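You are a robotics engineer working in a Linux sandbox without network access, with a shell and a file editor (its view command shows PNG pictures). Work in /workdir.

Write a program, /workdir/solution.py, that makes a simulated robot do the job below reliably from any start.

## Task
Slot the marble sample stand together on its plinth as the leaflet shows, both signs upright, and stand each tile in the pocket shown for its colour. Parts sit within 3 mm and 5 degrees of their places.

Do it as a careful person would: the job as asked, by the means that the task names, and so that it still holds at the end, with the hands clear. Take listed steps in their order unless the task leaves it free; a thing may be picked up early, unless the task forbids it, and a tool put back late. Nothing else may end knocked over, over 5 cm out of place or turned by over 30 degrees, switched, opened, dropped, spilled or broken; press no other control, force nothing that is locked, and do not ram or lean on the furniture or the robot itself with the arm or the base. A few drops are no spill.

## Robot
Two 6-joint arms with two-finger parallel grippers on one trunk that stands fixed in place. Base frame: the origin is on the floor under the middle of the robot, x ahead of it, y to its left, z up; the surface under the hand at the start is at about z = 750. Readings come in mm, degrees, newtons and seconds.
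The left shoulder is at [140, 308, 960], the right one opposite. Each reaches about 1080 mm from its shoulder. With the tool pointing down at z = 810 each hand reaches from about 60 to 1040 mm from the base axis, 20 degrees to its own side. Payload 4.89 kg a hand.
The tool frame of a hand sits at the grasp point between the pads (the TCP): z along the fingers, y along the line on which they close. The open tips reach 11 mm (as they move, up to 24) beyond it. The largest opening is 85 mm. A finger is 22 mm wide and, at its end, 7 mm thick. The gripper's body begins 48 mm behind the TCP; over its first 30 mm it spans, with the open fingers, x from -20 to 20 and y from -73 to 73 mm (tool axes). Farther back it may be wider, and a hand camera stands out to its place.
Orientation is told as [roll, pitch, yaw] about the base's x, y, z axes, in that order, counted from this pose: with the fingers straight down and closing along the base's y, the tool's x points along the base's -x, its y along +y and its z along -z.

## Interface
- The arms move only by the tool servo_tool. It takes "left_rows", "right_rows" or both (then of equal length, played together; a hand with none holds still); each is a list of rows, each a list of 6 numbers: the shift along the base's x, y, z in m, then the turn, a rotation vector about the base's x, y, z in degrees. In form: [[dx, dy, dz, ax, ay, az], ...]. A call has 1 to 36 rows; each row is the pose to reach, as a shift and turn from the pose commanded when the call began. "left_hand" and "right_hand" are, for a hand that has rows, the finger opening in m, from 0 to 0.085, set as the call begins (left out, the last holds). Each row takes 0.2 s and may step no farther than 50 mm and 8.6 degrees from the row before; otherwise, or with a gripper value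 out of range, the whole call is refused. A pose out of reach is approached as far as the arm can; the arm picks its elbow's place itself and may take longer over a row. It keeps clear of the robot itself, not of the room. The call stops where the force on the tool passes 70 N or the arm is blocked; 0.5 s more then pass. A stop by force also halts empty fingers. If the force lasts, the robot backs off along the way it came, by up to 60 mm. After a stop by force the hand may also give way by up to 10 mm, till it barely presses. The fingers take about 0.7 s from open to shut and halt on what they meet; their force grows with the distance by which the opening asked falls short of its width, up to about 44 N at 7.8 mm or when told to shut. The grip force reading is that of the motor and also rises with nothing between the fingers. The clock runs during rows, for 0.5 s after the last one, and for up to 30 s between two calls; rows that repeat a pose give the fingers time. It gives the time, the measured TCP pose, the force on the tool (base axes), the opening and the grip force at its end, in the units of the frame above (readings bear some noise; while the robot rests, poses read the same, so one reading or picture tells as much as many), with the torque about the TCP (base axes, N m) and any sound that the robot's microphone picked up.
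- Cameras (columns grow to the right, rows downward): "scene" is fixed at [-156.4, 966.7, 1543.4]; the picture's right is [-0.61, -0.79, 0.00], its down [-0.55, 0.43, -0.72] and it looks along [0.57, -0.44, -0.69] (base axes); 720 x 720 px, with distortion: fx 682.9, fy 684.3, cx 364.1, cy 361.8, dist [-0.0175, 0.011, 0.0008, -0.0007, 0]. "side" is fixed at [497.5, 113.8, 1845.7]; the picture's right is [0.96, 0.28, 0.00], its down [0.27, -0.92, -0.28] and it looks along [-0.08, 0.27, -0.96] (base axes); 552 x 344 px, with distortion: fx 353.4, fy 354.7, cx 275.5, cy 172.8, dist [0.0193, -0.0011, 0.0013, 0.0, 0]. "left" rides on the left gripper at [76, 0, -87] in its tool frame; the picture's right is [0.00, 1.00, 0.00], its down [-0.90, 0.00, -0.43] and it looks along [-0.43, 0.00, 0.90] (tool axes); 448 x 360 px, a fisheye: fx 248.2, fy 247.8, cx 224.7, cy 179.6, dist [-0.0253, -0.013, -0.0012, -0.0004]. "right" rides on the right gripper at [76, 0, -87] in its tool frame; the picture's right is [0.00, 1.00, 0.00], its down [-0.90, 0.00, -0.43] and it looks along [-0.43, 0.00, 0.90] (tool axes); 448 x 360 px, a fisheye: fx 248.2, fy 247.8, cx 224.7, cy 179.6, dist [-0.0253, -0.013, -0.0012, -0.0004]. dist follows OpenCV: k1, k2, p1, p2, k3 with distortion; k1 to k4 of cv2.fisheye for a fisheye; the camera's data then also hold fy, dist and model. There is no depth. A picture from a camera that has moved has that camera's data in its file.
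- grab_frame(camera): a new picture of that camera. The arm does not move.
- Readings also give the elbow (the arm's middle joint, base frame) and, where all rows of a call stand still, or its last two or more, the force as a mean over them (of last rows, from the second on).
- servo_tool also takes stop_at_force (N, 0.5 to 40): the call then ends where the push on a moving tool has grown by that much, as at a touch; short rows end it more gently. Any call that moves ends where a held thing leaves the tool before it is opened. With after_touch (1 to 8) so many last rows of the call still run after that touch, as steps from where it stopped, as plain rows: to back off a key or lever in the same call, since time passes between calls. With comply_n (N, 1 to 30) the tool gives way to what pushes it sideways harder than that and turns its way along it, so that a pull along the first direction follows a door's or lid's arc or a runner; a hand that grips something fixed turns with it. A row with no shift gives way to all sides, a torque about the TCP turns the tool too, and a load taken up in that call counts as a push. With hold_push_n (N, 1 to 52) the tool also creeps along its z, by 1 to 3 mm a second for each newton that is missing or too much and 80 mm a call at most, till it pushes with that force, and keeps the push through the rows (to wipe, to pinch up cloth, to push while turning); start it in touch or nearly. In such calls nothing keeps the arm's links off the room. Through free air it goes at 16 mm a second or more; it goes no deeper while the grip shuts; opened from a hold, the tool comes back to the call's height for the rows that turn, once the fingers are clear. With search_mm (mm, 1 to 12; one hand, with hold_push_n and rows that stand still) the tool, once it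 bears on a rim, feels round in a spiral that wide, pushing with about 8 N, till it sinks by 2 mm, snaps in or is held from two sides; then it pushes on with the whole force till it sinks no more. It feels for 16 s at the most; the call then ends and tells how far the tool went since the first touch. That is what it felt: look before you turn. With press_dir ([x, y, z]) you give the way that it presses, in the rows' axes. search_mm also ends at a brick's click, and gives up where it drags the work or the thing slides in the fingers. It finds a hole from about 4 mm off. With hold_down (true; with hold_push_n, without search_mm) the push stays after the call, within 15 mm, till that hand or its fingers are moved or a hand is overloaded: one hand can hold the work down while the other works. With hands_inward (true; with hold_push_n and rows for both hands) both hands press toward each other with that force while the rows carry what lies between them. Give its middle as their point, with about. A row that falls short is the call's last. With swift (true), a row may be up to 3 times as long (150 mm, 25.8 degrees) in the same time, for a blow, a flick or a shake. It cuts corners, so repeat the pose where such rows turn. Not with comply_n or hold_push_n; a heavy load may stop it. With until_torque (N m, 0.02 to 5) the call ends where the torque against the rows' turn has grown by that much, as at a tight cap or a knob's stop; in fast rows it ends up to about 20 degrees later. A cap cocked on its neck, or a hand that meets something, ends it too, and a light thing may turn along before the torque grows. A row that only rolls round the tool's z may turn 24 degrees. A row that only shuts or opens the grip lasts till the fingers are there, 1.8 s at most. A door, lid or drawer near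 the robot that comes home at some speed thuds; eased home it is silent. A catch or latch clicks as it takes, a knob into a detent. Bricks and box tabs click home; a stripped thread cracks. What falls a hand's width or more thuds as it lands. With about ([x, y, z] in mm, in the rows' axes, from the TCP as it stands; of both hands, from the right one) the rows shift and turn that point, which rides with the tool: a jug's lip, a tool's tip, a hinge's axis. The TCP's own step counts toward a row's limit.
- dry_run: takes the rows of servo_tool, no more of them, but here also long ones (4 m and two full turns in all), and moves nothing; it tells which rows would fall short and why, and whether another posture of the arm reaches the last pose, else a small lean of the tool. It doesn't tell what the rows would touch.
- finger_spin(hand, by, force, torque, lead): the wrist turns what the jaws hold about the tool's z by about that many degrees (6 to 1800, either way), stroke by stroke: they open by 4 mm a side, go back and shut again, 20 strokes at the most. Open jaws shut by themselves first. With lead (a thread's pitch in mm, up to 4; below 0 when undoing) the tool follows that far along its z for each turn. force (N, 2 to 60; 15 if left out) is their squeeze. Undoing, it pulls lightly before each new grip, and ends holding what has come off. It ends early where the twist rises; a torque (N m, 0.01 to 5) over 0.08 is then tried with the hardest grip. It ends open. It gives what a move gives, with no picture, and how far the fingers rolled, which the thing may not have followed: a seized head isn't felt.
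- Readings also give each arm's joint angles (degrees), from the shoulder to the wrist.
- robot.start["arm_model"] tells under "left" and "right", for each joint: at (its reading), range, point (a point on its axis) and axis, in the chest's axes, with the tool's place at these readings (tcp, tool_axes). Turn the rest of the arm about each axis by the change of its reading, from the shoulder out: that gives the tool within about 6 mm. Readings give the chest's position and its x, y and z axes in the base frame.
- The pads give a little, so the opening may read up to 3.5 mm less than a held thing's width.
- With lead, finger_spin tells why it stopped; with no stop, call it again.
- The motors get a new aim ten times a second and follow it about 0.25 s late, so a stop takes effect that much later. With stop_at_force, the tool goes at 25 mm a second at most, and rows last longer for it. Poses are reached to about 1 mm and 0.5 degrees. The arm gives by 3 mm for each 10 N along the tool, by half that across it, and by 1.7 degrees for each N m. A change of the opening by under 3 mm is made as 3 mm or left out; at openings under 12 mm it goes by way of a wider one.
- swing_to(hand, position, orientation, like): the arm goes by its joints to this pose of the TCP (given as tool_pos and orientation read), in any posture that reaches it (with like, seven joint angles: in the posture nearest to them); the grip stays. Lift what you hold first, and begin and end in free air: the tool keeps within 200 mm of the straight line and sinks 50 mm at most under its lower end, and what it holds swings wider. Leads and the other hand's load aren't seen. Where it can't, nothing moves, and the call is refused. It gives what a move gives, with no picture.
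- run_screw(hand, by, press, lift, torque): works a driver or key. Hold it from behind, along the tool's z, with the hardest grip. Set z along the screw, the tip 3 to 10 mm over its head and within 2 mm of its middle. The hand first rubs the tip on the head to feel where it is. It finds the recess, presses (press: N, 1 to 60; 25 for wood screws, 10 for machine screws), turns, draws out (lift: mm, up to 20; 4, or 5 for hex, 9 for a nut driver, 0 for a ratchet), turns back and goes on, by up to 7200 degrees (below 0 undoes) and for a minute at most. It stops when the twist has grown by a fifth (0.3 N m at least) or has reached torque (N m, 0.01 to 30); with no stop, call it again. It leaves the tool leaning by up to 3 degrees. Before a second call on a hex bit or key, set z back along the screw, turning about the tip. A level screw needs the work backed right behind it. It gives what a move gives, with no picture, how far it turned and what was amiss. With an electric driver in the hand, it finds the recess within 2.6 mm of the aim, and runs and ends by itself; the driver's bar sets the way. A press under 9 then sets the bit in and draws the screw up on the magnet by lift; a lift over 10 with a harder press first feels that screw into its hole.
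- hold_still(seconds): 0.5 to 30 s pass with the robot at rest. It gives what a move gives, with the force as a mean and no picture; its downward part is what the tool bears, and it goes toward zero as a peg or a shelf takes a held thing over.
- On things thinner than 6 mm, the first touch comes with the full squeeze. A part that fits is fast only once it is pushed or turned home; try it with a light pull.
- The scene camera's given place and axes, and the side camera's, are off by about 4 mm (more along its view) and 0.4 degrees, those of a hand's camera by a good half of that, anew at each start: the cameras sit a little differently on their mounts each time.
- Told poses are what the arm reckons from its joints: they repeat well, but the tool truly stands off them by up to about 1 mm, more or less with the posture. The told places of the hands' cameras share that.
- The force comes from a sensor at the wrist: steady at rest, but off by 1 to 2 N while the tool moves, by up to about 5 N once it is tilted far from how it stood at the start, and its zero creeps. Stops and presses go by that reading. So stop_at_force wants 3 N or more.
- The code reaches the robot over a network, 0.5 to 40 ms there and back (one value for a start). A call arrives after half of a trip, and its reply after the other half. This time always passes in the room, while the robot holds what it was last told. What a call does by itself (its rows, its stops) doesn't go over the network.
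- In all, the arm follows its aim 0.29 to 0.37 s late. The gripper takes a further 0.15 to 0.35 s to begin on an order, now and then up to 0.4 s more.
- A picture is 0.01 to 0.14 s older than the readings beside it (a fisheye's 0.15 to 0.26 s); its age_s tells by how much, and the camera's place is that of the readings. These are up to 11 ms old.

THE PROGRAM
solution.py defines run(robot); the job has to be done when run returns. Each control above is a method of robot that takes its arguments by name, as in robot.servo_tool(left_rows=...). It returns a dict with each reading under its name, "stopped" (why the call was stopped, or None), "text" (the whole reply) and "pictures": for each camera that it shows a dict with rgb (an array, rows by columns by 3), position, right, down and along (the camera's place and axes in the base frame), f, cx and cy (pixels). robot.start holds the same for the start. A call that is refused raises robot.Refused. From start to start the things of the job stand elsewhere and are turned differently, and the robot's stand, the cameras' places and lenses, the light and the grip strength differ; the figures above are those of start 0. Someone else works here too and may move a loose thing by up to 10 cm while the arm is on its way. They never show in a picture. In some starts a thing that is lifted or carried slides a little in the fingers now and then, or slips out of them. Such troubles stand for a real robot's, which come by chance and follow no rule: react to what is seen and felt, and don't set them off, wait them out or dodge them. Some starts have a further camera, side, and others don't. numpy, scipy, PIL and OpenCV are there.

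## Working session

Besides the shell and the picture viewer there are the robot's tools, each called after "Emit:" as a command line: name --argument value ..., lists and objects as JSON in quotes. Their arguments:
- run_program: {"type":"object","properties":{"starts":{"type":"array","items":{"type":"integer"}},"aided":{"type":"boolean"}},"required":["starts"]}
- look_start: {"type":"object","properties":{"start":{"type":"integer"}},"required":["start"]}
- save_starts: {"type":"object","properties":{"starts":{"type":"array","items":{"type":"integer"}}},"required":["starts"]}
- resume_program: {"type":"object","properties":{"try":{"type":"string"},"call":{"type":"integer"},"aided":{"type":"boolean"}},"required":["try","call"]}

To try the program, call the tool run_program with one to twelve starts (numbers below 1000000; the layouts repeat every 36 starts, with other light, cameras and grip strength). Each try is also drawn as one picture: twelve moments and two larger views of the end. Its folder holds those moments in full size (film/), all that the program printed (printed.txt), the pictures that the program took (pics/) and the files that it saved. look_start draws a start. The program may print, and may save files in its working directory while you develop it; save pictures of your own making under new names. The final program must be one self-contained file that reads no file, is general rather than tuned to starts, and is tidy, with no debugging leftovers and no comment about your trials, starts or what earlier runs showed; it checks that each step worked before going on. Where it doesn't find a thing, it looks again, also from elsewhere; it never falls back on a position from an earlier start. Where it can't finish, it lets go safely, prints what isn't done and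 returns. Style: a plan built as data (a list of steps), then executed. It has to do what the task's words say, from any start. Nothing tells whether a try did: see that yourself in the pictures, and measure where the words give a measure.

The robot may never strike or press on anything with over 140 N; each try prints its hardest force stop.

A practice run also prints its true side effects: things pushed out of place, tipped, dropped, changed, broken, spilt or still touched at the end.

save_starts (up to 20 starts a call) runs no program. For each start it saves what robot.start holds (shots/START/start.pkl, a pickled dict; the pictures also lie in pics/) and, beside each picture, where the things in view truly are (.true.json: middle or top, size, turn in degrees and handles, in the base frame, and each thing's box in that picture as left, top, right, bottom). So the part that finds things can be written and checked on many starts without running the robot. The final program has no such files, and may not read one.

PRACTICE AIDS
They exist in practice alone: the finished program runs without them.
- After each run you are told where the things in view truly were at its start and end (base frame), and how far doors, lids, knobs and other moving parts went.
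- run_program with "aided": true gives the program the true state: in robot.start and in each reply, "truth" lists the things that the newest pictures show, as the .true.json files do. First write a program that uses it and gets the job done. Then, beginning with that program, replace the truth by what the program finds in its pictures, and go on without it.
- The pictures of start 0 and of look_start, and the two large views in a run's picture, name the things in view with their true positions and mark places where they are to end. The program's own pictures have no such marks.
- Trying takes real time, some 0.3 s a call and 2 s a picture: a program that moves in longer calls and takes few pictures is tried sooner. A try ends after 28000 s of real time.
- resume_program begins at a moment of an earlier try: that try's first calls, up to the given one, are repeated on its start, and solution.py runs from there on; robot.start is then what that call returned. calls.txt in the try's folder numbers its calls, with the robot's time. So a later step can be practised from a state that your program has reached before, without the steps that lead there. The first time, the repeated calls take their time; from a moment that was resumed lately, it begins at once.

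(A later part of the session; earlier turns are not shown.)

```bash
cd /workdir && cp -r src src_ctx9 && ls && wc -l src/* && cat build.py
```

```text
_a.py
_b.py
_b2.py
_c.py
_cf.py
_col.py
_col2.py
_d.py
_h.py
_k.py
_m.py
_p.py
_r.py
_s.py
_v.py
base.py
build.py
dev_drop.py
dev_log.py
dev_run.py
dev_survey.py
dev_x.py
ed.py
env.sh
lib.py
m1.pkl
m1.py
m2.py
m3.py
m4.py
m5.py
m6.py
meas.py
mkresume.py
mock.py
moved.py
nt.sh
ov.py
ovh.py
pics
planes.py
raw.py
runs
shots
show.py
signs.py
solution.py
src
src_ctx4
src_ctx5
src_ctx6
src_ctx7
src_ctx8
src_ctx9
start0
t1.py
tb.sh
tr.py
v
   217 src/a_geom.py
   170 src/b_parts.py
   182 src/c_arm.py
   382 src/d_vision.py
   208 src/e_world.py
   390 src/f_scout.py
   290 src/g_grips.py
    38 src/h_plan.py
   293 src/i_work.py
    16 src/j_run.py
  2186 total
import glob,sys
def source(extra=(),upto='z'):
    fs=[f for f in sorted(glob.glob('/workdir/src/?_*.py')) if f.split('/')[-1][0]<=upto]+list(extra)
    return '\n\n'.join(open(f).read().rstrip()+'\n' for f in fs)
if __name__=='__main__':
    open('/workdir/solution.py','w').write(source(sys.argv[1:]))
```

```bash
cd /workdir && python build.py && timeout 560 python _p.py 15 all 0 4 12 2>&1 | tail -30
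```

```text
4 lF1w5|lF0w10|lF0w10|lF1w22|lF0w22|lF0w22|lF0w6|lF0w54|lF0w54|lF5w54|lF0w54|lF0w54|lF5w54|lF0w54|lF0w54|lF5w54| 387s
12 rF1w5|rF0w10|lF3w10|rF1w22|lF0w22|rF3w22|rF0w6|rF0w54|lF0w54|rF5w54|lF1w54|lF2w54|rF5w54|rF0w54|rF0w54|lS9w54rF5w54| 493s
```

```bash
cd /workdir && cat src/a_geom.py src/b_parts.py
```

```text
import copy
import itertools
from dataclasses import dataclass, field, replace
from functools import cache, cached_property

import cv2
import numpy as np
from scipy.linalg import block_diag
from scipy.optimize import least_squares, linear_sum_assignment
from scipy.spatial import cKDTree
from scipy.spatial.transform import Rotation

# ---------------------------------------------------------------- geometry (mm, degrees)

X, Y, Z = np.eye(3)


def unit(v):
    return v / (np.linalg.norm(v, axis=-1, keepdims=True) + 1e-12)


def dot(a, b):
    return np.einsum('...i,...i->...', a, b)


def angle_between(a, b):
    return np.degrees(np.arccos(np.clip(dot(a, b), -1, 1)))


def turn(vector):
    """Rotation matrix of a rotation vector, or of many."""
    return Rotation.from_rotvec(np.array(vector, float), degrees=True).as_matrix()


def turn_of(matrix):
    """Rotation vector of a rotation matrix."""
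    return Rotation.from_matrix(matrix[:3, :3]).as_rotvec(degrees=True)


def frame(position=(0, 0, 0), rotation=np.eye(3)):
    pose = np.zeros(np.broadcast_shapes(np.shape(position)[:-1], rotation.shape[:-2]) + (4, 4))
    pose[..., :3, :3], pose[..., :3, 3], pose[..., 3, 3] = rotation, position, 1
    return pose


def inverse(pose):
    return frame(-pose[:3, :3].T @ pose[:3, 3], pose[:3, :3].T)


def apply(pose, points):
    return np.asarray(points, float) @ pose[:3, :3].T + pose[:3, 3]


def shifted(pose, shift):
    return frame(pose[..., :3, 3] + shift, pose[..., :3, :3])


def gap(a, b):
    """Distance and angle between two poses."""
    cosine = (np.trace(a[:3, :3].T @ b[:3, :3]) - 1) / 2
    return np.linalg.norm(a[:3, 3] - b[:3, 3]), np.degrees(np.arccos(np.clip(cosine, -1, 1)))


def blend(a, b, share):
    return frame(a[:3, 3] + share * (b[:3, 3] - a[:3, 3]),
                 turn(share * turn_of(b[:3, :3] @ a[:3, :3].T)) @ a[:3, :3])


def nudged(pose, points, shifts):
    """The pose after two points on either side of its origin are shifted a little, all in its own axes."""
    axis = points[1] - points[0]
    return pose @ frame(shifts.mean(axis=0), turn(np.degrees(np.cross(axis, shifts[1] - shifts[0])) / dot(axis, axis)))


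def box(size, centre=(0, 0, 0)):
    return np.array([np.subtract(centre, np.divide(size, 2)), np.add(centre, np.divide(size, 2))])


def span(x, y, z):
    return np.array([x, y, z], float).T


class Shape:
    """A solid made of boxes with box-shaped cuts, sampled along its edges and faces.

    Rounded edges draw its outline in by about rounding.
    """

    def __init__(self, solids, cuts=(), step=3.0, rounding=0.05):
        every, self.step, self.rounding = np.array([*solids, *cuts]), step, rounding
        self.bounds = np.array([np.min(solids, axis=(0, 1)), np.max(solids, axis=(0, 1))])
        self.centre = self.bounds.mean(axis=0)
        self.size = self.bounds[1] - self.bounds[0]
        self.corners = np.array(list(itertools.product(*self.bounds.T)))
        self.grid = [np.unique(np.clip(every[:, :, k], *self.bounds[:, k]).round(4)) for k in range(3)]
        middles = np.stack(np.meshgrid(*[(g[1:] + g[:-1]) / 2 for g in self.grid], indexing='ij'), axis=-1)
        inside = ((middles[..., None, :] > every[:, 0]) & (middles[..., None, :] < every[:, 1])).all(axis=-1)
        self.cells = inside[..., :len(solids)].any(axis=-1) & ~inside[..., len(solids):].any(axis=-1)
        self.boxes = self._merge_cells()
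        self.points, self.tangents, self.normals, self.lines = self._sample_edges(step)
        self.skin, self.skin_normals = self._sample_faces(2 * step)

    def _merge_cells(self):
        left, boxes = self.cells.copy(), []
        while left.any():
            low = np.argwhere(left)[0]
            high = low + 1
            for k in np.argsort(self.size):
                while high[k] < left.shape[k] and self.cells[tuple(map(slice, low, high + np.eye(3, dtype=int)[k]))].all():
                    high[k] += 1
            left[tuple(map(slice, low, high))] = False
            boxes.append([[g[i] for g, i in zip(self.grid, end)] for end in (low, high)])
        return np.array(boxes)

    def _sample_edges(self, step):
        points, tangents, normals, lines, axes = [], [], [], [], np.eye(3)
        for k in range(3):
            i, j = (k + 1) % 3, (k + 2) % 3
            cells = np.pad(self.cells.transpose(i, j, k), ((1, 1), (1, 1), (0, 0)))
            for a, b in np.ndindex(len(self.grid[i]), len(self.grid[j])):
                around = cells[a:a + 2, b:b + 2].reshape(4, -1)
                start = 0
                for filled, run in itertools.groupby(map(tuple, around.T)):
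                    end = start + len(list(run))
                    if sum(filled) == 1:
                        low, high = self.grid[k][start], self.grid[k][end]
                        count = max(1, round((high - low) / step))
                        corner = filled.index(True)
                        lines += [len(lines)] * count
                        for along in low + (np.arange(count) + 0.5) * (high - low) / count:
                            points.append(self.grid[i][a] * axes[i] + self.grid[j][b] * axes[j] + along * axes[k])
                            tangents.append(axes[k])
                            normals.append([axes[i] * (1 - 2 * (corner // 2)), axes[j] * (1 - 2 * (corner % 2))])
                    start = end
        return np.array(points), np.array(tangents), np.array(normals), np.array(lines)

    def _sample_faces(self, step):
        points, normals = [], []
        counts = np.maximum(1, np.round(self.size / step)).astype(int)
        lines = [low + (np.arange(n) + 0.5) * size / n for low, size, n in zip(self.bounds[0], self.size, counts)]
        for k, sign in itertools.product(range(3), (-1, 1)):
            sheet = np.stack(np.meshgrid(*lines[:k], self.grid[k], *lines[k + 1:]), axis=-1).reshape(-1, 3)
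            normal = sign * np.eye(3)[k]
            sheet = sheet[self.contains(sheet - 0.01 * normal) & ~self.contains(sheet + 0.01 * normal)]
            points.append(sheet)
            normals.append(np.tile(normal, (len(sheet), 1)))
        return np.vstack(points), np.vstack(normals)

    def contains(self, points):
        return ((points[:, None] >= self.boxes[:, 0]) & (points[:, None] <= self.boxes[:, 1])).all(axis=2).any(axis=1)


def blocks(boxes, pose=np.eye(4), margin=0.0):
    """Oriented boxes, each as its middle, its three axes and its half sizes."""
    boxes = np.asarray(boxes, float)
    axes = np.broadcast_to(pose[:3, :3].T, (len(boxes), 3, 3))
    return np.concatenate([apply(pose, boxes.mean(axis=1))[:, None], axes,
                           (boxes[:, 1:] - boxes[:, :1]) / 2 + margin], axis=1)


def beam(start, end, width, height, across):
    """An oriented box along a line, or many."""
    start, end, across = np.broadcast_arrays(start, end, across)
    along, length = unit(end - start), np.linalg.norm(end - start, axis=-1)
    half = np.stack(np.broadcast_arrays(length, width, height), axis=-1) / 2
    return np.stack([(start + end) / 2, along, across, np.cross(along, across), half], axis=-2)


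def moved(solids, poses):
    """The oriented boxes taken to a pose, or to each of many."""
    turned = solids[..., :4, :] @ np.swapaxes(poses[..., None, :3, :3], -1, -2)
    turned[..., 0, :] += poses[..., None, :3, 3]
    return np.concatenate([turned, np.broadcast_to(solids[..., 4:, :], turned[..., :1, :].shape)], axis=-2)


def extents(solids):
    return (np.abs(solids[..., 1:4, :]) * solids[..., 4, :, None]).sum(axis=-2)


def lowest(solids):
    return (solids[..., 0, 2] - extents(solids)[..., 2]).min(axis=-1)


def clearance(moving, fixed, sweep=(0, 0, 0), limit=10.0):
    """For each set of moving boxes, the least room (up to limit) from the fixed ones while it shifts by sweep."""
    shape, count = moving.shape[:-3], moving.shape[-3]
    sweep = np.repeat(np.broadcast_to(sweep, shape + (3,)).reshape(-1, 3), count, axis=0)
    moving = moving.reshape(-1, 5, 3)
    middles, reach, sizes = moving[:, 0] + sweep / 2, extents(moving) + np.abs(sweep) / 2 + limit, extents(fixed)
    near = np.ones((len(moving), len(fixed)), bool)
    for k in range(3):
        near &= np.abs(fixed[:, 0, k] - middles[:, k, None]) < reach[:, k, None] + sizes[:, k]
    i, j = np.nonzero(near)

    def room(axes):
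        spare = np.abs(axes @ (fixed[j, 0] - middles[i])[..., None]) - np.abs(axes @ sweep[i, :, None]) / 2
        for solids in (moving[i], fixed[j]):
            spare -= np.abs(axes @ solids[:, 1:4].transpose(0, 2, 1)) @ solids[:, 4, :, None]
        lengths = np.sqrt(dot(axes, axes))
        return np.where(lengths > 1e-3, spare[..., 0] / (lengths + 1e-9), -np.inf).max(axis=1)

    rooms = room(np.hstack([moving[i, 1:4], fixed[j, 1:4]]))
    i, j, rooms = i[rooms < limit], j[rooms < limit], rooms[rooms < limit]
    way = unit(sweep[i, None])
    crossed = np.cross(np.hstack([moving[i, 1:4], way])[:, :, None], np.hstack([fixed[j, 1:4], way])[:, None])
    least = np.full(len(moving) // count, float(limit))
    np.minimum.at(least, i // count, np.maximum(rooms, room(crossed.reshape(-1, 16, 3))))
    return least.reshape(shape)


def hidden(solids, eye, points):
    """Which of the points the oriented boxes hide from the eye."""
    axes, sizes = solids[:, 1:4].transpose(1, 0, 2), solids[:, 4].T[..., None] - 0.02
    scale = 1 / (np.float32(axes) @ np.float32(points - eye).T + 1e-9)
    middle, half = np.float32(dot(axes, solids[:, 0] - eye))[..., None] * scale, np.float32(sizes) * np.abs(scale)
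    enter, leave = (middle - half).max(axis=0), (middle + half).min(axis=0)
    return ((enter < leave) & (leave > 0) & (enter < 0.998)).any(axis=0)
# ---------------------------------------------------------------- the kit
# Every part has its origin in the middle of its foot: x to the right, y to the back, z up.

TABLE_Z = 750.0
PLAY = 1.2
PLINTH_TOP, SIDE_SLOT, PLATE_SLOT, POCKET, NOTCH = 20.0, 12.0, 10.0, 13.0, 8.0
TRAY_TOP, TRAY_SLOT = 12.0, 8.0
IN_SLOT = (TRAY_TOP - TRAY_SLOT,)
SIDE_X, SIDE_Y, PLATE_Y = 108.0, 5.75, -64.75
SEATS = [(-44.0, 24.0), (-8.0, 48.0), (28.0, 72.0)]
FORK = (53.5, 136.0)
POCKETS_X = (-66.0, 0.0, 66.0)
CHART_SCALE, LEAFLET_LEAN, LEAFLET_FOOT = 0.465, 60.0, 8.0


def standing(size, x=0.0, y=0.0, z=0.0):
    return box(size, (x, y, z + size[2] / 2))


def notches():
    return [standing((10 + PLAY, 30, NOTCH), x) for x in (-SIDE_X, SIDE_X)]


def leaflet_shape():
    """The sheet, with its view from above as a flat relief whose middle is the origin."""
    rows = [y + SIDE_Y for y, _ in SEATS]
    chart = [standing((260, 146.5, 0.4))] + [standing((244, 22, 0.8), 0, y) for y in rows]
    tiles = [standing((55, 13, 1), x, y, 0.4) for y in rows for x in POCKETS_X]
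    return Shape([span((-314, 106), (-45, 252), (-0.5, 0)), *CHART_SCALE * np.array(chart)], CHART_SCALE * np.array(tiles))


@dataclass(eq=False)
class Kind:
    """A part's shape and colour, half turns that leave it the same, where to hold it, and how high it comes in the kit."""
    shape: Shape
    colour: tuple
    flips: tuple = ()
    holds: tuple = ()
    levels: tuple = (0,)
    stance: tuple = (0, 0, 0)

    @cached_property
    def symmetries(self):
        middle = frame(self.shape.centre)
        return [np.eye(4)] + [middle @ frame(rotation=turn(180 * axis)) @ inverse(middle) for axis in self.flips]

    @cached_property
    def attitudes(self):
        """The part's poses on a level surface at the origin, the upright one first."""
        rotations = turn([self.stance, 90 * X, -90 * X, 180 * X, 90 * Y, -90 * Y])
        return [frame((*-(r @ self.shape.centre)[:2], -(self.shape.corners @ r[2]).min()), r) for r in rotations]

    @cached_property
    def rests(self):
        """The attitudes that look different from each other."""
        poses = []
        for pose in self.attitudes:
            if not any(np.allclose((pose @ symmetry)[2, :3], p[2, :3]) for symmetry in self.symmetries for p in poses):
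                poses.append(pose)
        return poses

    @cached_property
    def pivot(self):
        """The centre of mass."""
        boxes = self.shape.boxes
        return np.average(boxes.mean(axis=1), axis=0, weights=np.prod(boxes[:, 1] - boxes[:, 0], axis=1))

    @cached_property
    def stands(self):
        """The attitudes in which the part stands by itself, each with the lean that would tip it."""
        found = []
        for pose in self.attitudes:
            points, middle = apply(pose, self.shape.points), apply(pose, self.pivot)
            foot = points[points[:, 2] < 0.01, :2] - middle[:2]
            found.append((pose, np.degrees(np.arctan2(min(*foot.max(axis=0), *-foot.min(axis=0)), middle[2]))))
        return [(pose, tipping) for pose, tipping in found if tipping > 4]


PLINTH = Kind(
    Shape([standing((260, 146.5, PLINTH_TOP))],
          [standing((10 + PLAY, 125 + PLAY, SIDE_SLOT), x, SIDE_Y, PLINTH_TOP - SIDE_SLOT) for x in (-SIDE_X, SIDE_X)]
          + [standing((90 + PLAY, 5 + PLAY, PLATE_SLOT), 0, PLATE_Y, PLINTH_TOP - PLATE_SLOT)], rounding=0.12),
    colour=(86, 92, 87))
PLATE = Kind(
    Shape([standing((90, 5, 26))], step=2), colour=(100, 74, 22), flips=(Z,), levels=IN_SLOT,
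    holds=[(Y, [(x, 0, z) for x in (-30, -15, 0, 15, 30) for z in (9, 13, 17)]),
           (Z, [(x, y, 13) for x in (-35, -20, 0, 20, 35) for y in (-8, -1.2, 1.2, 8)])])
SIDE = Kind(
    Shape([span((-5, 5), (front, 62.5), (0, top)) for front, top in ((-62.5, 32), (-26, 56), (10, 80), (44.5, 150))],
          [standing((12, 22 + PLAY, 150), 0, y, z) for y, z in SEATS] + [standing((12, 6 + PLAY, 50), 0, *FORK)],
          rounding=0.22),
    colour=(60, 39, 22), levels=IN_SLOT,
    holds=[(X, [(0, 26, 50), (0, 14, 52), (0, 0, 30), (0, -10, 28), (0, 45, 55), (0, 45, 35),
                (0, 53.5, 120), (0, 53.5, 100), (0, 57, 120), (0, 50, 120), (0, 57, 90), (0, 50, 90)]),
           (Y, [(x, 53.5, z) for x in (-3, 3, -8, 8) for z in (68, 95, 120)]),
           (Z, [(x, y, 16) for x in (-3, 3, -8, 8) for y in (-58, -22)])])
RAIL = Kind(
    Shape([standing((244, 22, 25))],
          [standing((54 + PLAY, 12 + PLAY, POCKET), x, 0, 25 - POCKET) for x in POCKETS_X] + notches()),
    colour=(140, 118, 74), flips=(Z,), levels=(0, TRAY_TOP),
    holds=[(Y, [(x, 0, z) for x in (-85, -60, -30, 0, 30, 60, 85) for z in (8, 12.5, 17)]),
           (Z, [(x, y, 12.5) for x in (-60, -33, 33, 60) for y in (-3, 0, 3)])])
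HEADER = Kind(
    Shape([standing((244, 6, 50))], notches()), colour=(36, 46, 30), flips=(Z,), levels=IN_SLOT,
    holds=[(Y, [(x, 0, z) for x in (-85, -60, -35, 0, 35, 60, 85) for z in (18, 25, 32)]),
           (Z, [(x, y, 25) for x in (-88, -60, -30, 30, 60, 88) for y in (-8, -1.6, 1.6, 8)])])
TILE_SHAPE = Shape([standing((54, 12, 60))], step=2, rounding=0.38)
TILE_HOLDS = [(X, [(0, y, z) for y in (-3, 0, 3) for z in (12, 15, 24, 30, 36, 45, 48)]),
              (Y, [(0, 0, z) for z in (15, 30, 45)] + [(x, 0, 30) for x in (-12, 12)]),
              (Z, [(x, y, 30) for x in (-12, 0, 12) for y in (-3, 3)])]
TILES = {name: Kind(TILE_SHAPE, colour, (X, Y, Z), TILE_HOLDS, IN_SLOT) for name, colour in {
    'white': (160, 145, 122), 'pink': (175, 125, 110), 'yellow': (165, 132, 36),
    'red': (112, 40, 26), 'green': (46, 90, 56), 'blue': (54, 74, 105),
    'orange': (150, 80, 25), 'purple': (82, 56, 86), 'black': (42, 41, 33)}.items()}
TRAYS = [Kind(Shape([standing((260, depth, TRAY_TOP))], step=6), colour=(125, 97, 55), flips=(Z,)) for depth in (298, 282)]
LEAFLET = Kind(leaflet_shape(), colour=(150, 132, 108), levels=(LEAFLET_FOOT,), stance=LEAFLET_LEAN * X)


@dataclass(eq=False)
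class Thing:
    """A body with its pose, told from its parent: the plinth, a hand, or nothing for the base frame.

    shown is the colour in which it was last seen; pictures show it where it lies now; doubt counts against its grip.
    """
    name: str
    kind: Kind = None
    local: np.ndarray = None
    parent: object = None
    shown: np.ndarray = None
    last_seen: object = None
    pictures: list = field(default_factory=list)
    doubt: float = 0.0

    @property
    def known(self):
        return self.local is not None and getattr(self.parent, 'known', True)

    @property
    def pose(self):
        return self.local if self.parent is None else self.parent.pose @ self.local

    @property
    def centre(self):
        return apply(self.pose, self.kind.shape.centre)

    @property
    def heights(self):
        return apply(self.pose, self.kind.shape.corners)[:, 2]

    @property
    def solids(self):
        return blocks(self.kind.shape.boxes, self.pose)

    @property
    def floor(self):
        """The height below which a loose part may be hidden in a slot of its tray."""
        sunk = self.kind.holds and self.parent is None and np.ptp(self.heights) > 2 * TRAY_SLOT
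        return self.heights.min() + TRAY_SLOT + 1 if sunk else 0.0

    def near(self, other, distance):
        sizes = sum(np.linalg.norm(thing.kind.shape.size) for thing in (self, other))
        return np.linalg.norm(self.centre - other.centre) < distance + sizes / 2

    def put(self, pose, parent=None):
        self.parent, self.local = parent, pose if parent is None else inverse(parent.pose) @ pose
        self.pictures, self.doubt = [], 0.0

    def forget(self):
        self.last_seen = Thing(self.name, self.kind, self.pose)
        self.put(None)
```

```bash
cd /workdir && cat _p.py; (timeout 1500 python _p.py 15 all 0 18 > /tmp/p0.txt 2>&1 &) ; cat src/c_arm.py src/e_world.py
```

```text
# _p.py RUN WHAT N START... : executor on a kinematic mock. WHAT = all (whole plan) or a word of a step's label (that part lies flat at N random places)
from _d import *
run,what,N=int(sys.argv[1]),sys.argv[2],int(sys.argv[3])
for s in map(int,sys.argv[4:]):
    if what=='all':
        w,L,f,plan,rb=setup(run,s,0)
        for st in plan: f.fit(st); f.notes.append('|')
        f.withdraw(); print(s,''.join(f.notes),f'{rb.t:.0f}s',flush=True); continue
    rng=np.random.default_rng(s)
    for n in range(N):
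        i=rng.choice([k for k,st in enumerate(make_plan(COLOURS)) if what in st.label]); w,L,f,plan,rb=setup(run,s,i); step=plan[i]
        part=next(p for p in w.loose if p.kind is step.kind); a,b=part.centre,(w.plinth.pose@step.place)[:3,3]; part.local=None
        rest=min(part.kind.rests,key=lambda r:apply(r,part.kind.shape.centre)[2]+rng.random()*2)
        for _ in range(5000):
            xy=a+(b-a)*rng.random()+rng.normal(size=3)*35; z=rng.choice([0,12,20]); g=Thing('g',part.kind,frame((*xy[:2],750+z+.1),turn(rng.uniform(0,360)*Z))@rest)
            F=w.scenery()
            if clearance(g.solids,F)>-.3 and clearance(beam(g.centre-Z,g.centre,20,20,X)[None],F,-(g.centre[2]-750-z+1)*Z)<0: break
        else: continue
        part.put(g.pose); where=f1(apply(inverse(w.plinth.pose),g.centre).round())
        try: f.fit(step); r='ok'
        except (KeyError,Trouble) as e: r='FAIL'
        print(s,step.label,where,' '.join(f.notes),r,flush=True)
# ---------------------------------------------------------------- the arms

UPPER_ARM, FOREARM, WRIST_OFFSET, WRIST_LINK, HAND_LENGTH = 425.0, 392.0, 134.0, 100.0, 242.0
LONGEST_SPAN, WIDEST_ROLL, FULL_OPENING = 804.0, 171.0, 85.0
TOOL_DOWN = np.diag([-1.0, 1.0, -1.0])
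CAMERA_MOUNT = frame((76, 0, -87), turn(-25.5 * Y) @ turn(90 * Z))


class Trouble(Exception):
    """A move that cannot be made or did not go as planned."""


class NoWay(Trouble):
    """No safe path was found; nothing has been touched."""


class Stuck(Trouble):
    """Nothing is found that would bring the job on."""


class Changed(Trouble):
    """Things are no longer as they were when the move was planned."""


def tip_reach(opening):
    """How far the finger tips stand beyond the TCP."""
    return np.sqrt(57.5 ** 2 - (opening / 2 - 5.7) ** 2) - 33


@cache
def gripper(opening, caution=1.0):
    """The hand as oriented boxes in the tool frame, its camera last; caution scales the room kept round them."""
    inner, tip = opening / 2, tip_reach(opening)
    solids = []
    for sign in (-1, 1):
        def finger(x, near, far, back, front, margin):
            return blocks([span((-x, x), sorted((sign * (inner + near), sign * (inner + far))),
                                (tip - back, tip - front))], margin=margin * caution)[0]

        def link(start, end, width, thickness, margin):
            return beam((0, sign * start[0], start[1]), (0, sign * end[0], end[1]),
                        width + 2 * margin * caution, thickness + 2 * margin * caution, X)

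        solids += [finger(11, 0, 7.5, 37.5, 0, 0.9), finger(7.5, 7.5, 13.5, 42, 5, 0.9),
                   link((inner + 9, tip - 7.5), (inner + 27.5, tip - 49.5), 15, 10, 0.9),
                   link((inner + 8, tip - 40), (14, -60), 39, 14, 1.5),
                   link((inner + 24, tip - 44), (60 + inner / 8, -76), 28, 16, 2)]
    body = [span((-20, 20), (-35, 35), (-78, -48)), span((-20, 20), (-73, 73), (-90, -64)),
            span((-32, 32), (-55, 55), (-105, -78)), span((-57, -32), (-20, 20), (-122, -82)),
            span((-42, 42), (-42, 42), (-300, -100)), span((38, 100), (-18, 18), (-135, -100)),
            span((70, 100), (-18, 18), (-120, -80))]
    return np.vstack([solids, blocks(body, margin=4 * caution)])


def line(start, end, step=45.0, angle=8.0):
    """Rows along the straight way between two poses, without the first."""
    distance, rotation = gap(start, end)
    count = int(max(1, np.ceil(distance / step), np.ceil(rotation / angle)))
    return [blend(start, end, k / count) for k in range(1, count + 1)]


def swing(start, end, long_way):
    """Rows between two poses that tilt the tool directly and roll it one way round or the other."""
    axis = np.cross(start[:3, 2], end[:3, 2])
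    tilt = unit(axis) * np.degrees(np.arctan2(np.linalg.norm(axis), start[:3, 2] @ end[:3, 2]))
    roll = turn_of((turn(tilt) @ start[:3, :3]).T @ end[:3, :3])[2]
    roll -= np.copysign(360, roll) * long_way
    shift = end[:3, 3] - start[:3, 3]
    count = int(max(1, np.ceil(np.linalg.norm(shift) / 42), np.ceil(np.hypot(np.linalg.norm(tilt), roll) / 7.2)))
    shares = np.arange(1, count + 1)[:, None] / count
    return list(frame(start[:3, 3] + shares * shift, turn(shares * tilt) @ start[:3, :3] @ turn(shares * roll * Z)))


class Arm:
    """One arm: its kinematics, its latest readings, the pose last commanded (aim) and those it lately failed to get to."""

    def __init__(self, robot, name):
        self.robot, self.name = robot, name
        self.base = np.add(robot.start['arm_model'][name]['point'][0], robot.start['chest position'])
        self.outward, self.widest = 1 if name == 'left' else -1, 180.0
        self.home = frame(self.base + (400, -self.outward * WRIST_OFFSET, 140), TOOL_DOWN)
        self.camera = Thing('camera', local=CAMERA_MOUNT, parent=self)
        self.balance, self.calibrated, self.holding, self.missed = np.ones(3), False, 0.0, []
        self.read(robot.start)
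        self.aim = self.pose

    def read(self, reply):
        def reading(key):
            return np.array(reply[f'{self.name}_{key}'], float)

        rotation = Rotation.from_euler('xyz', reading('orientation'), degrees=True).as_matrix() @ TOOL_DOWN
        self.pose = frame(reading('tool_pos'), rotation)
        self.force, self.moment = reading('contact_force'), reading('moment')
        self.opening = float(np.clip(reading('grip_width'), 0, FULL_OPENING))

    def posture(self, poses):
        """Inverse kinematics with the elbow up, for one tool pose or many."""
        way = poses[..., :3, 2]
        wrist = poses[..., :3, 3] - HAND_LENGTH * way - self.base
        radius = np.maximum(np.hypot(wrist[..., 0], wrist[..., 1]), WRIST_OFFSET)
        azimuth = np.arctan2(wrist[..., 1], wrist[..., 0]) + self.outward * np.arcsin(WRIST_OFFSET / radius)
        out = np.stack([np.cos(azimuth), np.sin(azimuth), 0 * azimuth], axis=-1)
        across = np.cross(Z, out)
        link = unit(np.cross(way, across))
        knuckle = wrist - WRIST_LINK * link
        ahead, up = dot(knuckle, out), knuckle[..., 2]
        stretch = np.hypot(ahead, up)
        opened = np.arccos(np.clip((UPPER_ARM ** 2 + stretch ** 2 - FOREARM ** 2) / (2 * UPPER_ARM * stretch), -1, 1))
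        shoulder = np.arctan2(ahead, up) - opened
        elbow = UPPER_ARM * (np.sin(shoulder)[..., None] * out + np.cos(shoulder)[..., None] * Z)
        forearm = np.arctan2(ahead - dot(elbow, out), up - elbow[..., 2])
        return dict(out=out, across=across, link=link, knuckle=knuckle, elbow=elbow, stretch=stretch, ahead=ahead,
                    swung=self.outward * np.degrees(azimuth),
                    bend=np.degrees(forearm - np.arctan2(-link[..., 2], dot(link, out))),
                    lean=np.degrees(np.arcsin(np.clip(dot(way, across), -1, 1))),
                    roll=np.degrees(np.arctan2(dot(np.cross(link, poses[..., :3, 0]), way),
                                               -dot(link, poses[..., :3, 0]))))

    def slack(self, poses):
        """How far the poses are from the arm's limits, roughly in degrees; below zero they are out of reach."""
        p = self.posture(poses)
        return np.min([(LONGEST_SPAN - p['stretch']) / 3, (p['stretch'] - 170) / 3, (p['ahead'] - 90) / 3,
                       3 * (self.widest - p['swung']), WIDEST_ROLL - np.abs(p['roll']), 62 - np.abs(p['lean']),
                       p['bend'] + 10, 215 - p['bend']], axis=0)

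    def swung(self, pose, angle):
        """The pose after the whole arm has swung outward by an angle."""
        return frame(self.base, turn(self.outward * angle * Z)) @ frame(-self.base) @ pose

    def within_reach(self, poses, nearest=0.0):
        """The poses, drawn in where the arm is too short for them, and pushed out where the wrist is too near."""
        for _ in range(3):
            p = self.posture(poses)
            farthest = np.sqrt(np.maximum((LONGEST_SPAN - 1) ** 2 - p['knuckle'][..., 2] ** 2, 0))
            poses = shifted(poses, (np.clip(p['ahead'], nearest, farthest) - p['ahead'])[..., None] * p['out'])
        return poses

    def links(self, poses, margin=8.0):
        """The elbow's half of the upper arm, the forearm and the two wrist housings as oriented boxes."""
        p = self.posture(poses)
        across, link, elbow, knuckle = p['across'], p['link'], self.base + p['elbow'], self.base + p['knuckle']
        aside, past = -self.outward * WRIST_OFFSET * across, 55 * unit(p['elbow'])
        parts = [((self.base + elbow) / 2 + aside, elbow + aside + past, 120, across), (elbow, knuckle - aside, 86, across),
                 (knuckle - 1.4 * aside, knuckle, 80, link), (knuckle - 55 * link, knuckle + WRIST_LINK * link, 80, across)]
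        return np.stack([beam(a, b, size + 2 * margin, size + 2 * margin, side) for a, b, size, side in parts], axis=-3)

    def solids(self, poses, hand):
        return np.concatenate([moved(hand, poses), self.links(poses)], axis=-3)

    def play(self, poses, opening=None, rest=0, **options):
        """Goes through the poses, one a row, and rests for so many rows; tells why it was stopped, if it was."""
        poses = list(poses) or [self.aim]
        poses += [poses[-1]] * rest
        if opening is not None:
            options[f'{self.name}_hand'] = float(np.clip(opening, 0, FULL_OPENING)) / 1000
        while poses:
            count = next((k for k, pose in enumerate(poses[:36]) if gap(self.aim, pose)[1] > 100), 36)
            rows = np.array([[*(pose[:3, 3] - self.aim[:3, 3]).round(1) / 1000,
                              *turn_of(pose[:3, :3] @ self.aim[:3, :3].T).round(2)] for pose in poses[:count]])
            poses = poses[count:]
            try:
                reply = self.robot.servo_tool(**{f'{self.name}_rows': rows.tolist()}, **options)
            except self.robot.Refused as refusal:
                return str(refusal)
            options.pop(f'{self.name}_hand', None)
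            self.read(reply)
            self.aim = frame(self.aim[:3, 3] + 1000 * rows[-1, :3], turn(rows[-1, 3:]) @ self.aim[:3, :3])
            if reply['stopped']:
                self.aim = self.pose
                return reply['stopped']
        return None

    def go(self, poses, opening=None, rest=0, **options):
        """Like play, where any stop is trouble."""
        stopped = self.play(poses, opening, rest, **options)
        if stopped:
            raise Trouble(f'the {self.name} arm was stopped: {stopped}')

    def settle(self):
        """In free air, draws the tracked aim toward what is measured, so that errors don't pile up."""
        distance, angle = gap(self.aim, self.pose)
        self.aim = blend(self.aim, self.pose, 0.2 if distance < 1.5 and angle < 0.8 else 1.0)
# ---------------------------------------------------------------- the robot's picture of the table

WORK_RADIUS, NARROW_SWING, FOLDED = 520.0, 15.0, 200.0


class World:
    """The things as far as they are known, and safe ways for the arms among them."""

    def __init__(self, robot):
        self.robot, self.random = robot, np.random.default_rng(0)
        self.arms = [Arm(robot, 'left'), Arm(robot, 'right')]
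        self.plinth, self.leaflet = Thing('plinth', PLINTH), Thing('leaflet', LEAFLET)
        self.trays = [Thing('tray', kind) for kind in TRAYS]
        self.parts = ([Thing('brass plate', PLATE), Thing('header sign', HEADER)]
                      + [Thing('side', SIDE) for _ in range(2)] + [Thing('rail', RAIL) for _ in range(3)]
                      + [Thing(f'{colour} tile', kind) for colour, kind in TILES.items()])
        self.table = TABLE_Z

    @property
    def things(self):
        return [thing for thing in (self.plinth, self.leaflet, *self.trays, *self.parts) if thing.known]

    @property
    def loose(self):
        return [part for part in self.parts if part.known and part.parent is None]

    @property
    def unfitted(self):
        return [part for part in self.parts if part.parent is None]

    @property
    def fitted(self):
        return [part for part in self.parts if part.parent is self.plinth]

    @property
    def surveyed(self):
        return all(part.known for part in self.parts)

    @property
    def working(self):
        return [arm for arm in self.arms if arm.calibrated]

    def held(self, arm):
        return next((part for part in self.parts if part.parent is arm), None)

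    def other(self, arm):
        return self.arms[1 - self.arms.index(arm)]

    def nearest(self, spot):
        return min(self.arms, key=lambda arm: np.linalg.norm(arm.base - spot))

    def overlaps(self, thing, others, depth=2.5):
        """Whether the thing would be inside one of the others; parts may be sunk in a tray."""
        solids = [other.solids for other in others
                  if not any(a.kind in TRAYS and b.kind.holds for a, b in ((thing, other), (other, thing)))]
        return bool(solids) and clearance(thing.solids, np.vstack(solids)) < -depth

    def bears(self, part):
        """Whether there is something right under the part for it to rest on."""
        solids = np.vstack([self.slab(self.table)] + [thing.solids for thing in self.things if thing not in (part, self.leaflet)])
        return clearance(part.solids, solids, -(8 if all(tray.known for tray in self.trays) else 20) * Z) < 0

    def resting(self, part):
        """The pose close to the part's own in which it rests flat on the table, on a tray or in a tray's slot, if any."""
        axes, top = part.pose[:3, :3].T, frame((*part.centre[:2], part.heights.max()))
        up = max([*axes, *-axes], key=lambda axis: axis[2])
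        flat = top @ frame(rotation=turn(unit(np.cross(up, Z)) * angle_between(up, Z))) @ inverse(top) @ part.pose
        on_tray = [np.all(np.abs(apply(inverse(tray.pose), part.centre)[:2]) < tray.kind.shape.size[:2] / 2 + 10)
                   for tray in self.trays if tray.known]
        levels = [TRAY_TOP - TRAY_SLOT, TRAY_TOP] * (any(on_tray) or len(on_tray) < 2) + [0] * (not any(on_tray))
        rises = self.table + np.array(levels) - apply(flat, part.kind.shape.corners)[:, 2].min()
        rise = min(rises, key=abs)
        return [shifted(flat, rise * Z)] if abs(rise) < 8 and angle_between(up, Z) < 20 else []

    def unsunk(self, part):
        """The part's pose, raised out of the table, a tray or the plinth if it dips into them a little."""
        poses = shifted(part.pose, np.arange(0, 3.1, 0.5)[:, None] * Z)
        ground = np.vstack([self.slab(self.table)] + [thing.solids for thing in (self.plinth, *self.trays) if thing.known])
        return poses[np.argmax(clearance(moved(blocks(part.kind.shape.boxes), poses), ground) > -0.5)]

    def inland(self, spots):
        """How far the spots are inside the area that the plinth, the trays and the leaflet span, which is surely table."""
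        corners = np.vstack([apply(thing.pose, thing.kind.shape.corners) for thing in self.things if not thing.kind.holds])
        hull = cv2.convexHull(np.float32(corners[corners[:, 2] < self.table + 25, :2]))
        return np.array([cv2.pointPolygonTest(hull, tuple(spot[:2]), True) for spot in spots])

    def slab(self, top):
        return blocks([span((-3000, 3000), (-3000, 3000), (0, top))])

    def scenery(self, *without):
        """The table and the things on it, with room for those that are not found yet."""
        floor = self.table + (0 if all(tray.known for tray in self.trays) else TRAY_TOP)
        return np.vstack([self.slab(floor if self.leaflet.known else self.table + 260)]
                         + [thing.solids for thing in self.things if thing not in without])

    def obstacles(self, arm, *without, parked=False):
        """Everything that this arm must keep off; parked takes the other arm to be at its home."""
        other = self.other(arm)
        return np.vstack([self.scenery(*without, self.held(arm)),
                          other.solids(other.home if parked else other.pose, gripper(FULL_OPENING, 4))])

    def direct_route(self, arm, start, goal, opening):
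        """Rows up, across as low as is safe, and down to the goal; the way down is given apart."""
        load, fixed, other = self.held(arm), self.obstacles(arm), self.other(arm)
        beside = other.solids(other.pose, gripper(round(other.opening)))
        hand = np.vstack([gripper(round(opening)), gripper(round(arm.opening))[:10]])
        if load:
            hand = np.vstack([hand, blocks(load.kind.shape.boxes, load.local)])
        top = max([self.table + (0 if self.surveyed else 160)] + [part.heights.max() for part in self.loose])
        far = np.linalg.norm(goal[:2, 3] - start[:2, 3]) > 40
        below = np.vstack([fixed, self.slab(min(top, self.table + 160))]) if far else fixed

        def free(poses, solids, room):
            sweeps = np.diff(poses[:, :3, 3], axis=0, append=poses[-1:, :3, 3])
            return clearance(arm.solids(poses, hand), solids, sweeps, room + 1).min() > room

        levels = np.arange(min(start[2, 3], goal[2, 3]), self.table + 520, 12)
        nearest = min(FOLDED, *arm.posture(np.array([start, goal]))['ahead'])
        for room, level in itertools.product((22 if load else 12, 7), levels):
            ends = [shifted(pose, max(level - pose[2, 3], 0) * Z) for pose in (start, goal)]
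            up, down = (np.array([a] + line(a, b, 40)) for a, b in ((start, ends[0]), (ends[1], goal)))
            if not all(free(leg, beside if np.allclose(leg, straight) else fixed, 0)
                       for straight in (up, down) for leg in [arm.within_reach(straight)]):
                continue
            for long_way in (False, True):
                across = arm.within_reach(np.array([ends[0]] + swing(*ends, long_way)), nearest)
                roll = arm.posture(across)['roll']
                if (np.abs(np.diff(roll)).max() < 60 and arm.slack(across).min() > min(0, *arm.slack(across[[0, -1]])) - 1
                        and free(across, below, room if far or gap(*ends)[1] > 10 else 0)):
                    rows = [*arm.within_reach(up[1:]), *across[1:]], list(arm.within_reach(down[1:]))
                    return [[row for a, b in zip([first] + leg, leg) if sum(gap(a, b)) > 0.01 for row in line(a, b, 49, 8.4)]
                            for first, leg in zip((start, across[-1]), rows)]
        return None

    def route(self, arm, goal, opening):
        """The direct route, or else one that bends away from the trunk halfway."""
        start, halfway = arm.aim, np.array([*(arm.aim[:2, 3] + goal[:2, 3]) / 2, self.table + 260])
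        way = self.direct_route(arm, start, goal, opening)
        for ahead, pose in itertools.product((0, 120, 240), (start, goal)) if way is None else []:
            via = frame(halfway + ahead * X, pose[:3, :3])
            first = arm.slack(via) > 2 and self.direct_route(arm, start, via, opening)
            second = first and self.direct_route(arm, via, goal, opening)
            if second:
                return [first[0] + first[1] + second[0], second[1]]
        return way

    def face_ahead(self):
        """Swings the arms in before they stretch out, since the room beside the robot is not known."""
        for arm in self.arms:
            swung = arm.posture(arm.aim)['swung']
            if swung > NARROW_SWING:
                self.travel(arm, arm.swung(arm.aim, -swung), alone=False)

    def keep_to_work(self):
        """Keeps the arms from swinging out farther than the work needs, and parks them well apart within that."""
        for arm in self.arms:
            x, y, _ = self.plinth.centre - arm.base
            edge = np.arctan2(arm.outward * y, x) + np.arcsin(min(WORK_RADIUS / np.hypot(x, y), 1))
            arm.widest = max(np.degrees(edge) + 10, NARROW_SWING)
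            arm.home = arm.swung(arm.home, np.clip(arm.widest - 30, 0, 55))

    def park(self, arm):
        if gap(arm.aim, arm.home)[0] > 20:
            way = self.route(arm, arm.home, arm.opening)
            if way is None:
                raise NoWay(f'the {arm.name} arm finds no way back')
            arm.go(way[0] + way[1])

    def travel(self, arm, goal, opening=None, stay_above=False, alone=True):
        """Takes the hand to the goal, or to the safe height over it; if it works alone, the other arm makes way."""
        if alone:
            self.park(self.other(arm))
        way = self.route(arm, goal, arm.opening if opening is None else opening)
        if way is None:
            arm.missed.append(goal)
            raise NoWay(f'the {arm.name} arm finds no free way')
        arm.go(way[0] + ([] if stay_above else way[1]), opening, rest=2)
        arm.settle()

    def look(self, arm):
        return View(self.robot.grab_frame(camera=arm.name)['pictures'][arm.name], arm)

    def viewpoints(self, arm, target, distance, sight=-Z, roll=None):
        """Poses from which the hand's camera sees the target, the best first, each with its cost."""
        tilts = [np.zeros(3)] + [tilt * turn(a * Z) @ X for tilt in (12, 24, 36, 48) for a in range(0, 360, 30)]
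        rotations = (turn(tilts)[:, None] @ turn(np.arange(0, 360, 20)[:, None] * Z) @ TOOL_DOWN).reshape(-1, 3, 3)
        lines = rotations @ turn(-15 * Y) @ Z
        poses = frame(target - distance * lines - rotations @ CAMERA_MOUNT[:3, 3], rotations)
        rolls, ahead = (arm.posture(poses)[key] for key in ('roll', 'ahead'))
        costs = angle_between(lines, sight) + 0.3 * angle_between(rotations[:, :, 2], -Z) + np.maximum(FOLDED - ahead, 0) / 4
        costs += 0.08 * np.abs(rolls - arm.posture(arm.aim)['roll']) if roll is None else 0.5 * np.abs(rolls - roll)
        order = np.argsort(costs)
        order = order[arm.slack(poses[order]) > 4][:150]
        fixed = np.vstack([self.obstacles(arm, parked=True), self.slab(self.table + (60 if self.surveyed else 160))])
        room = clearance(arm.solids(poses[order], gripper(FULL_OPENING)), fixed, limit=20) if len(order) else []
        return [(costs[k], poses[k]) for k, spare in zip(order, room) if spare > 15]

    def inspect(self, target, distance, arms=None, **wishes):
        """A picture of the target by the arm that is best placed for it, or None."""
        options = [(cost + 15 * (gap(arm.aim, arm.home)[0] < 20), arm, pose)
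                   for arm in arms or self.working for cost, pose in self.viewpoints(arm, target, distance, **wishes)[:3]]
        for _, arm, pose in sorted(options, key=lambda option: option[0]):
            try:
                self.travel(arm, pose, None if self.held(arm) else FULL_OPENING)
                return self.look(arm)
            except NoWay:
                continue
        return None
```

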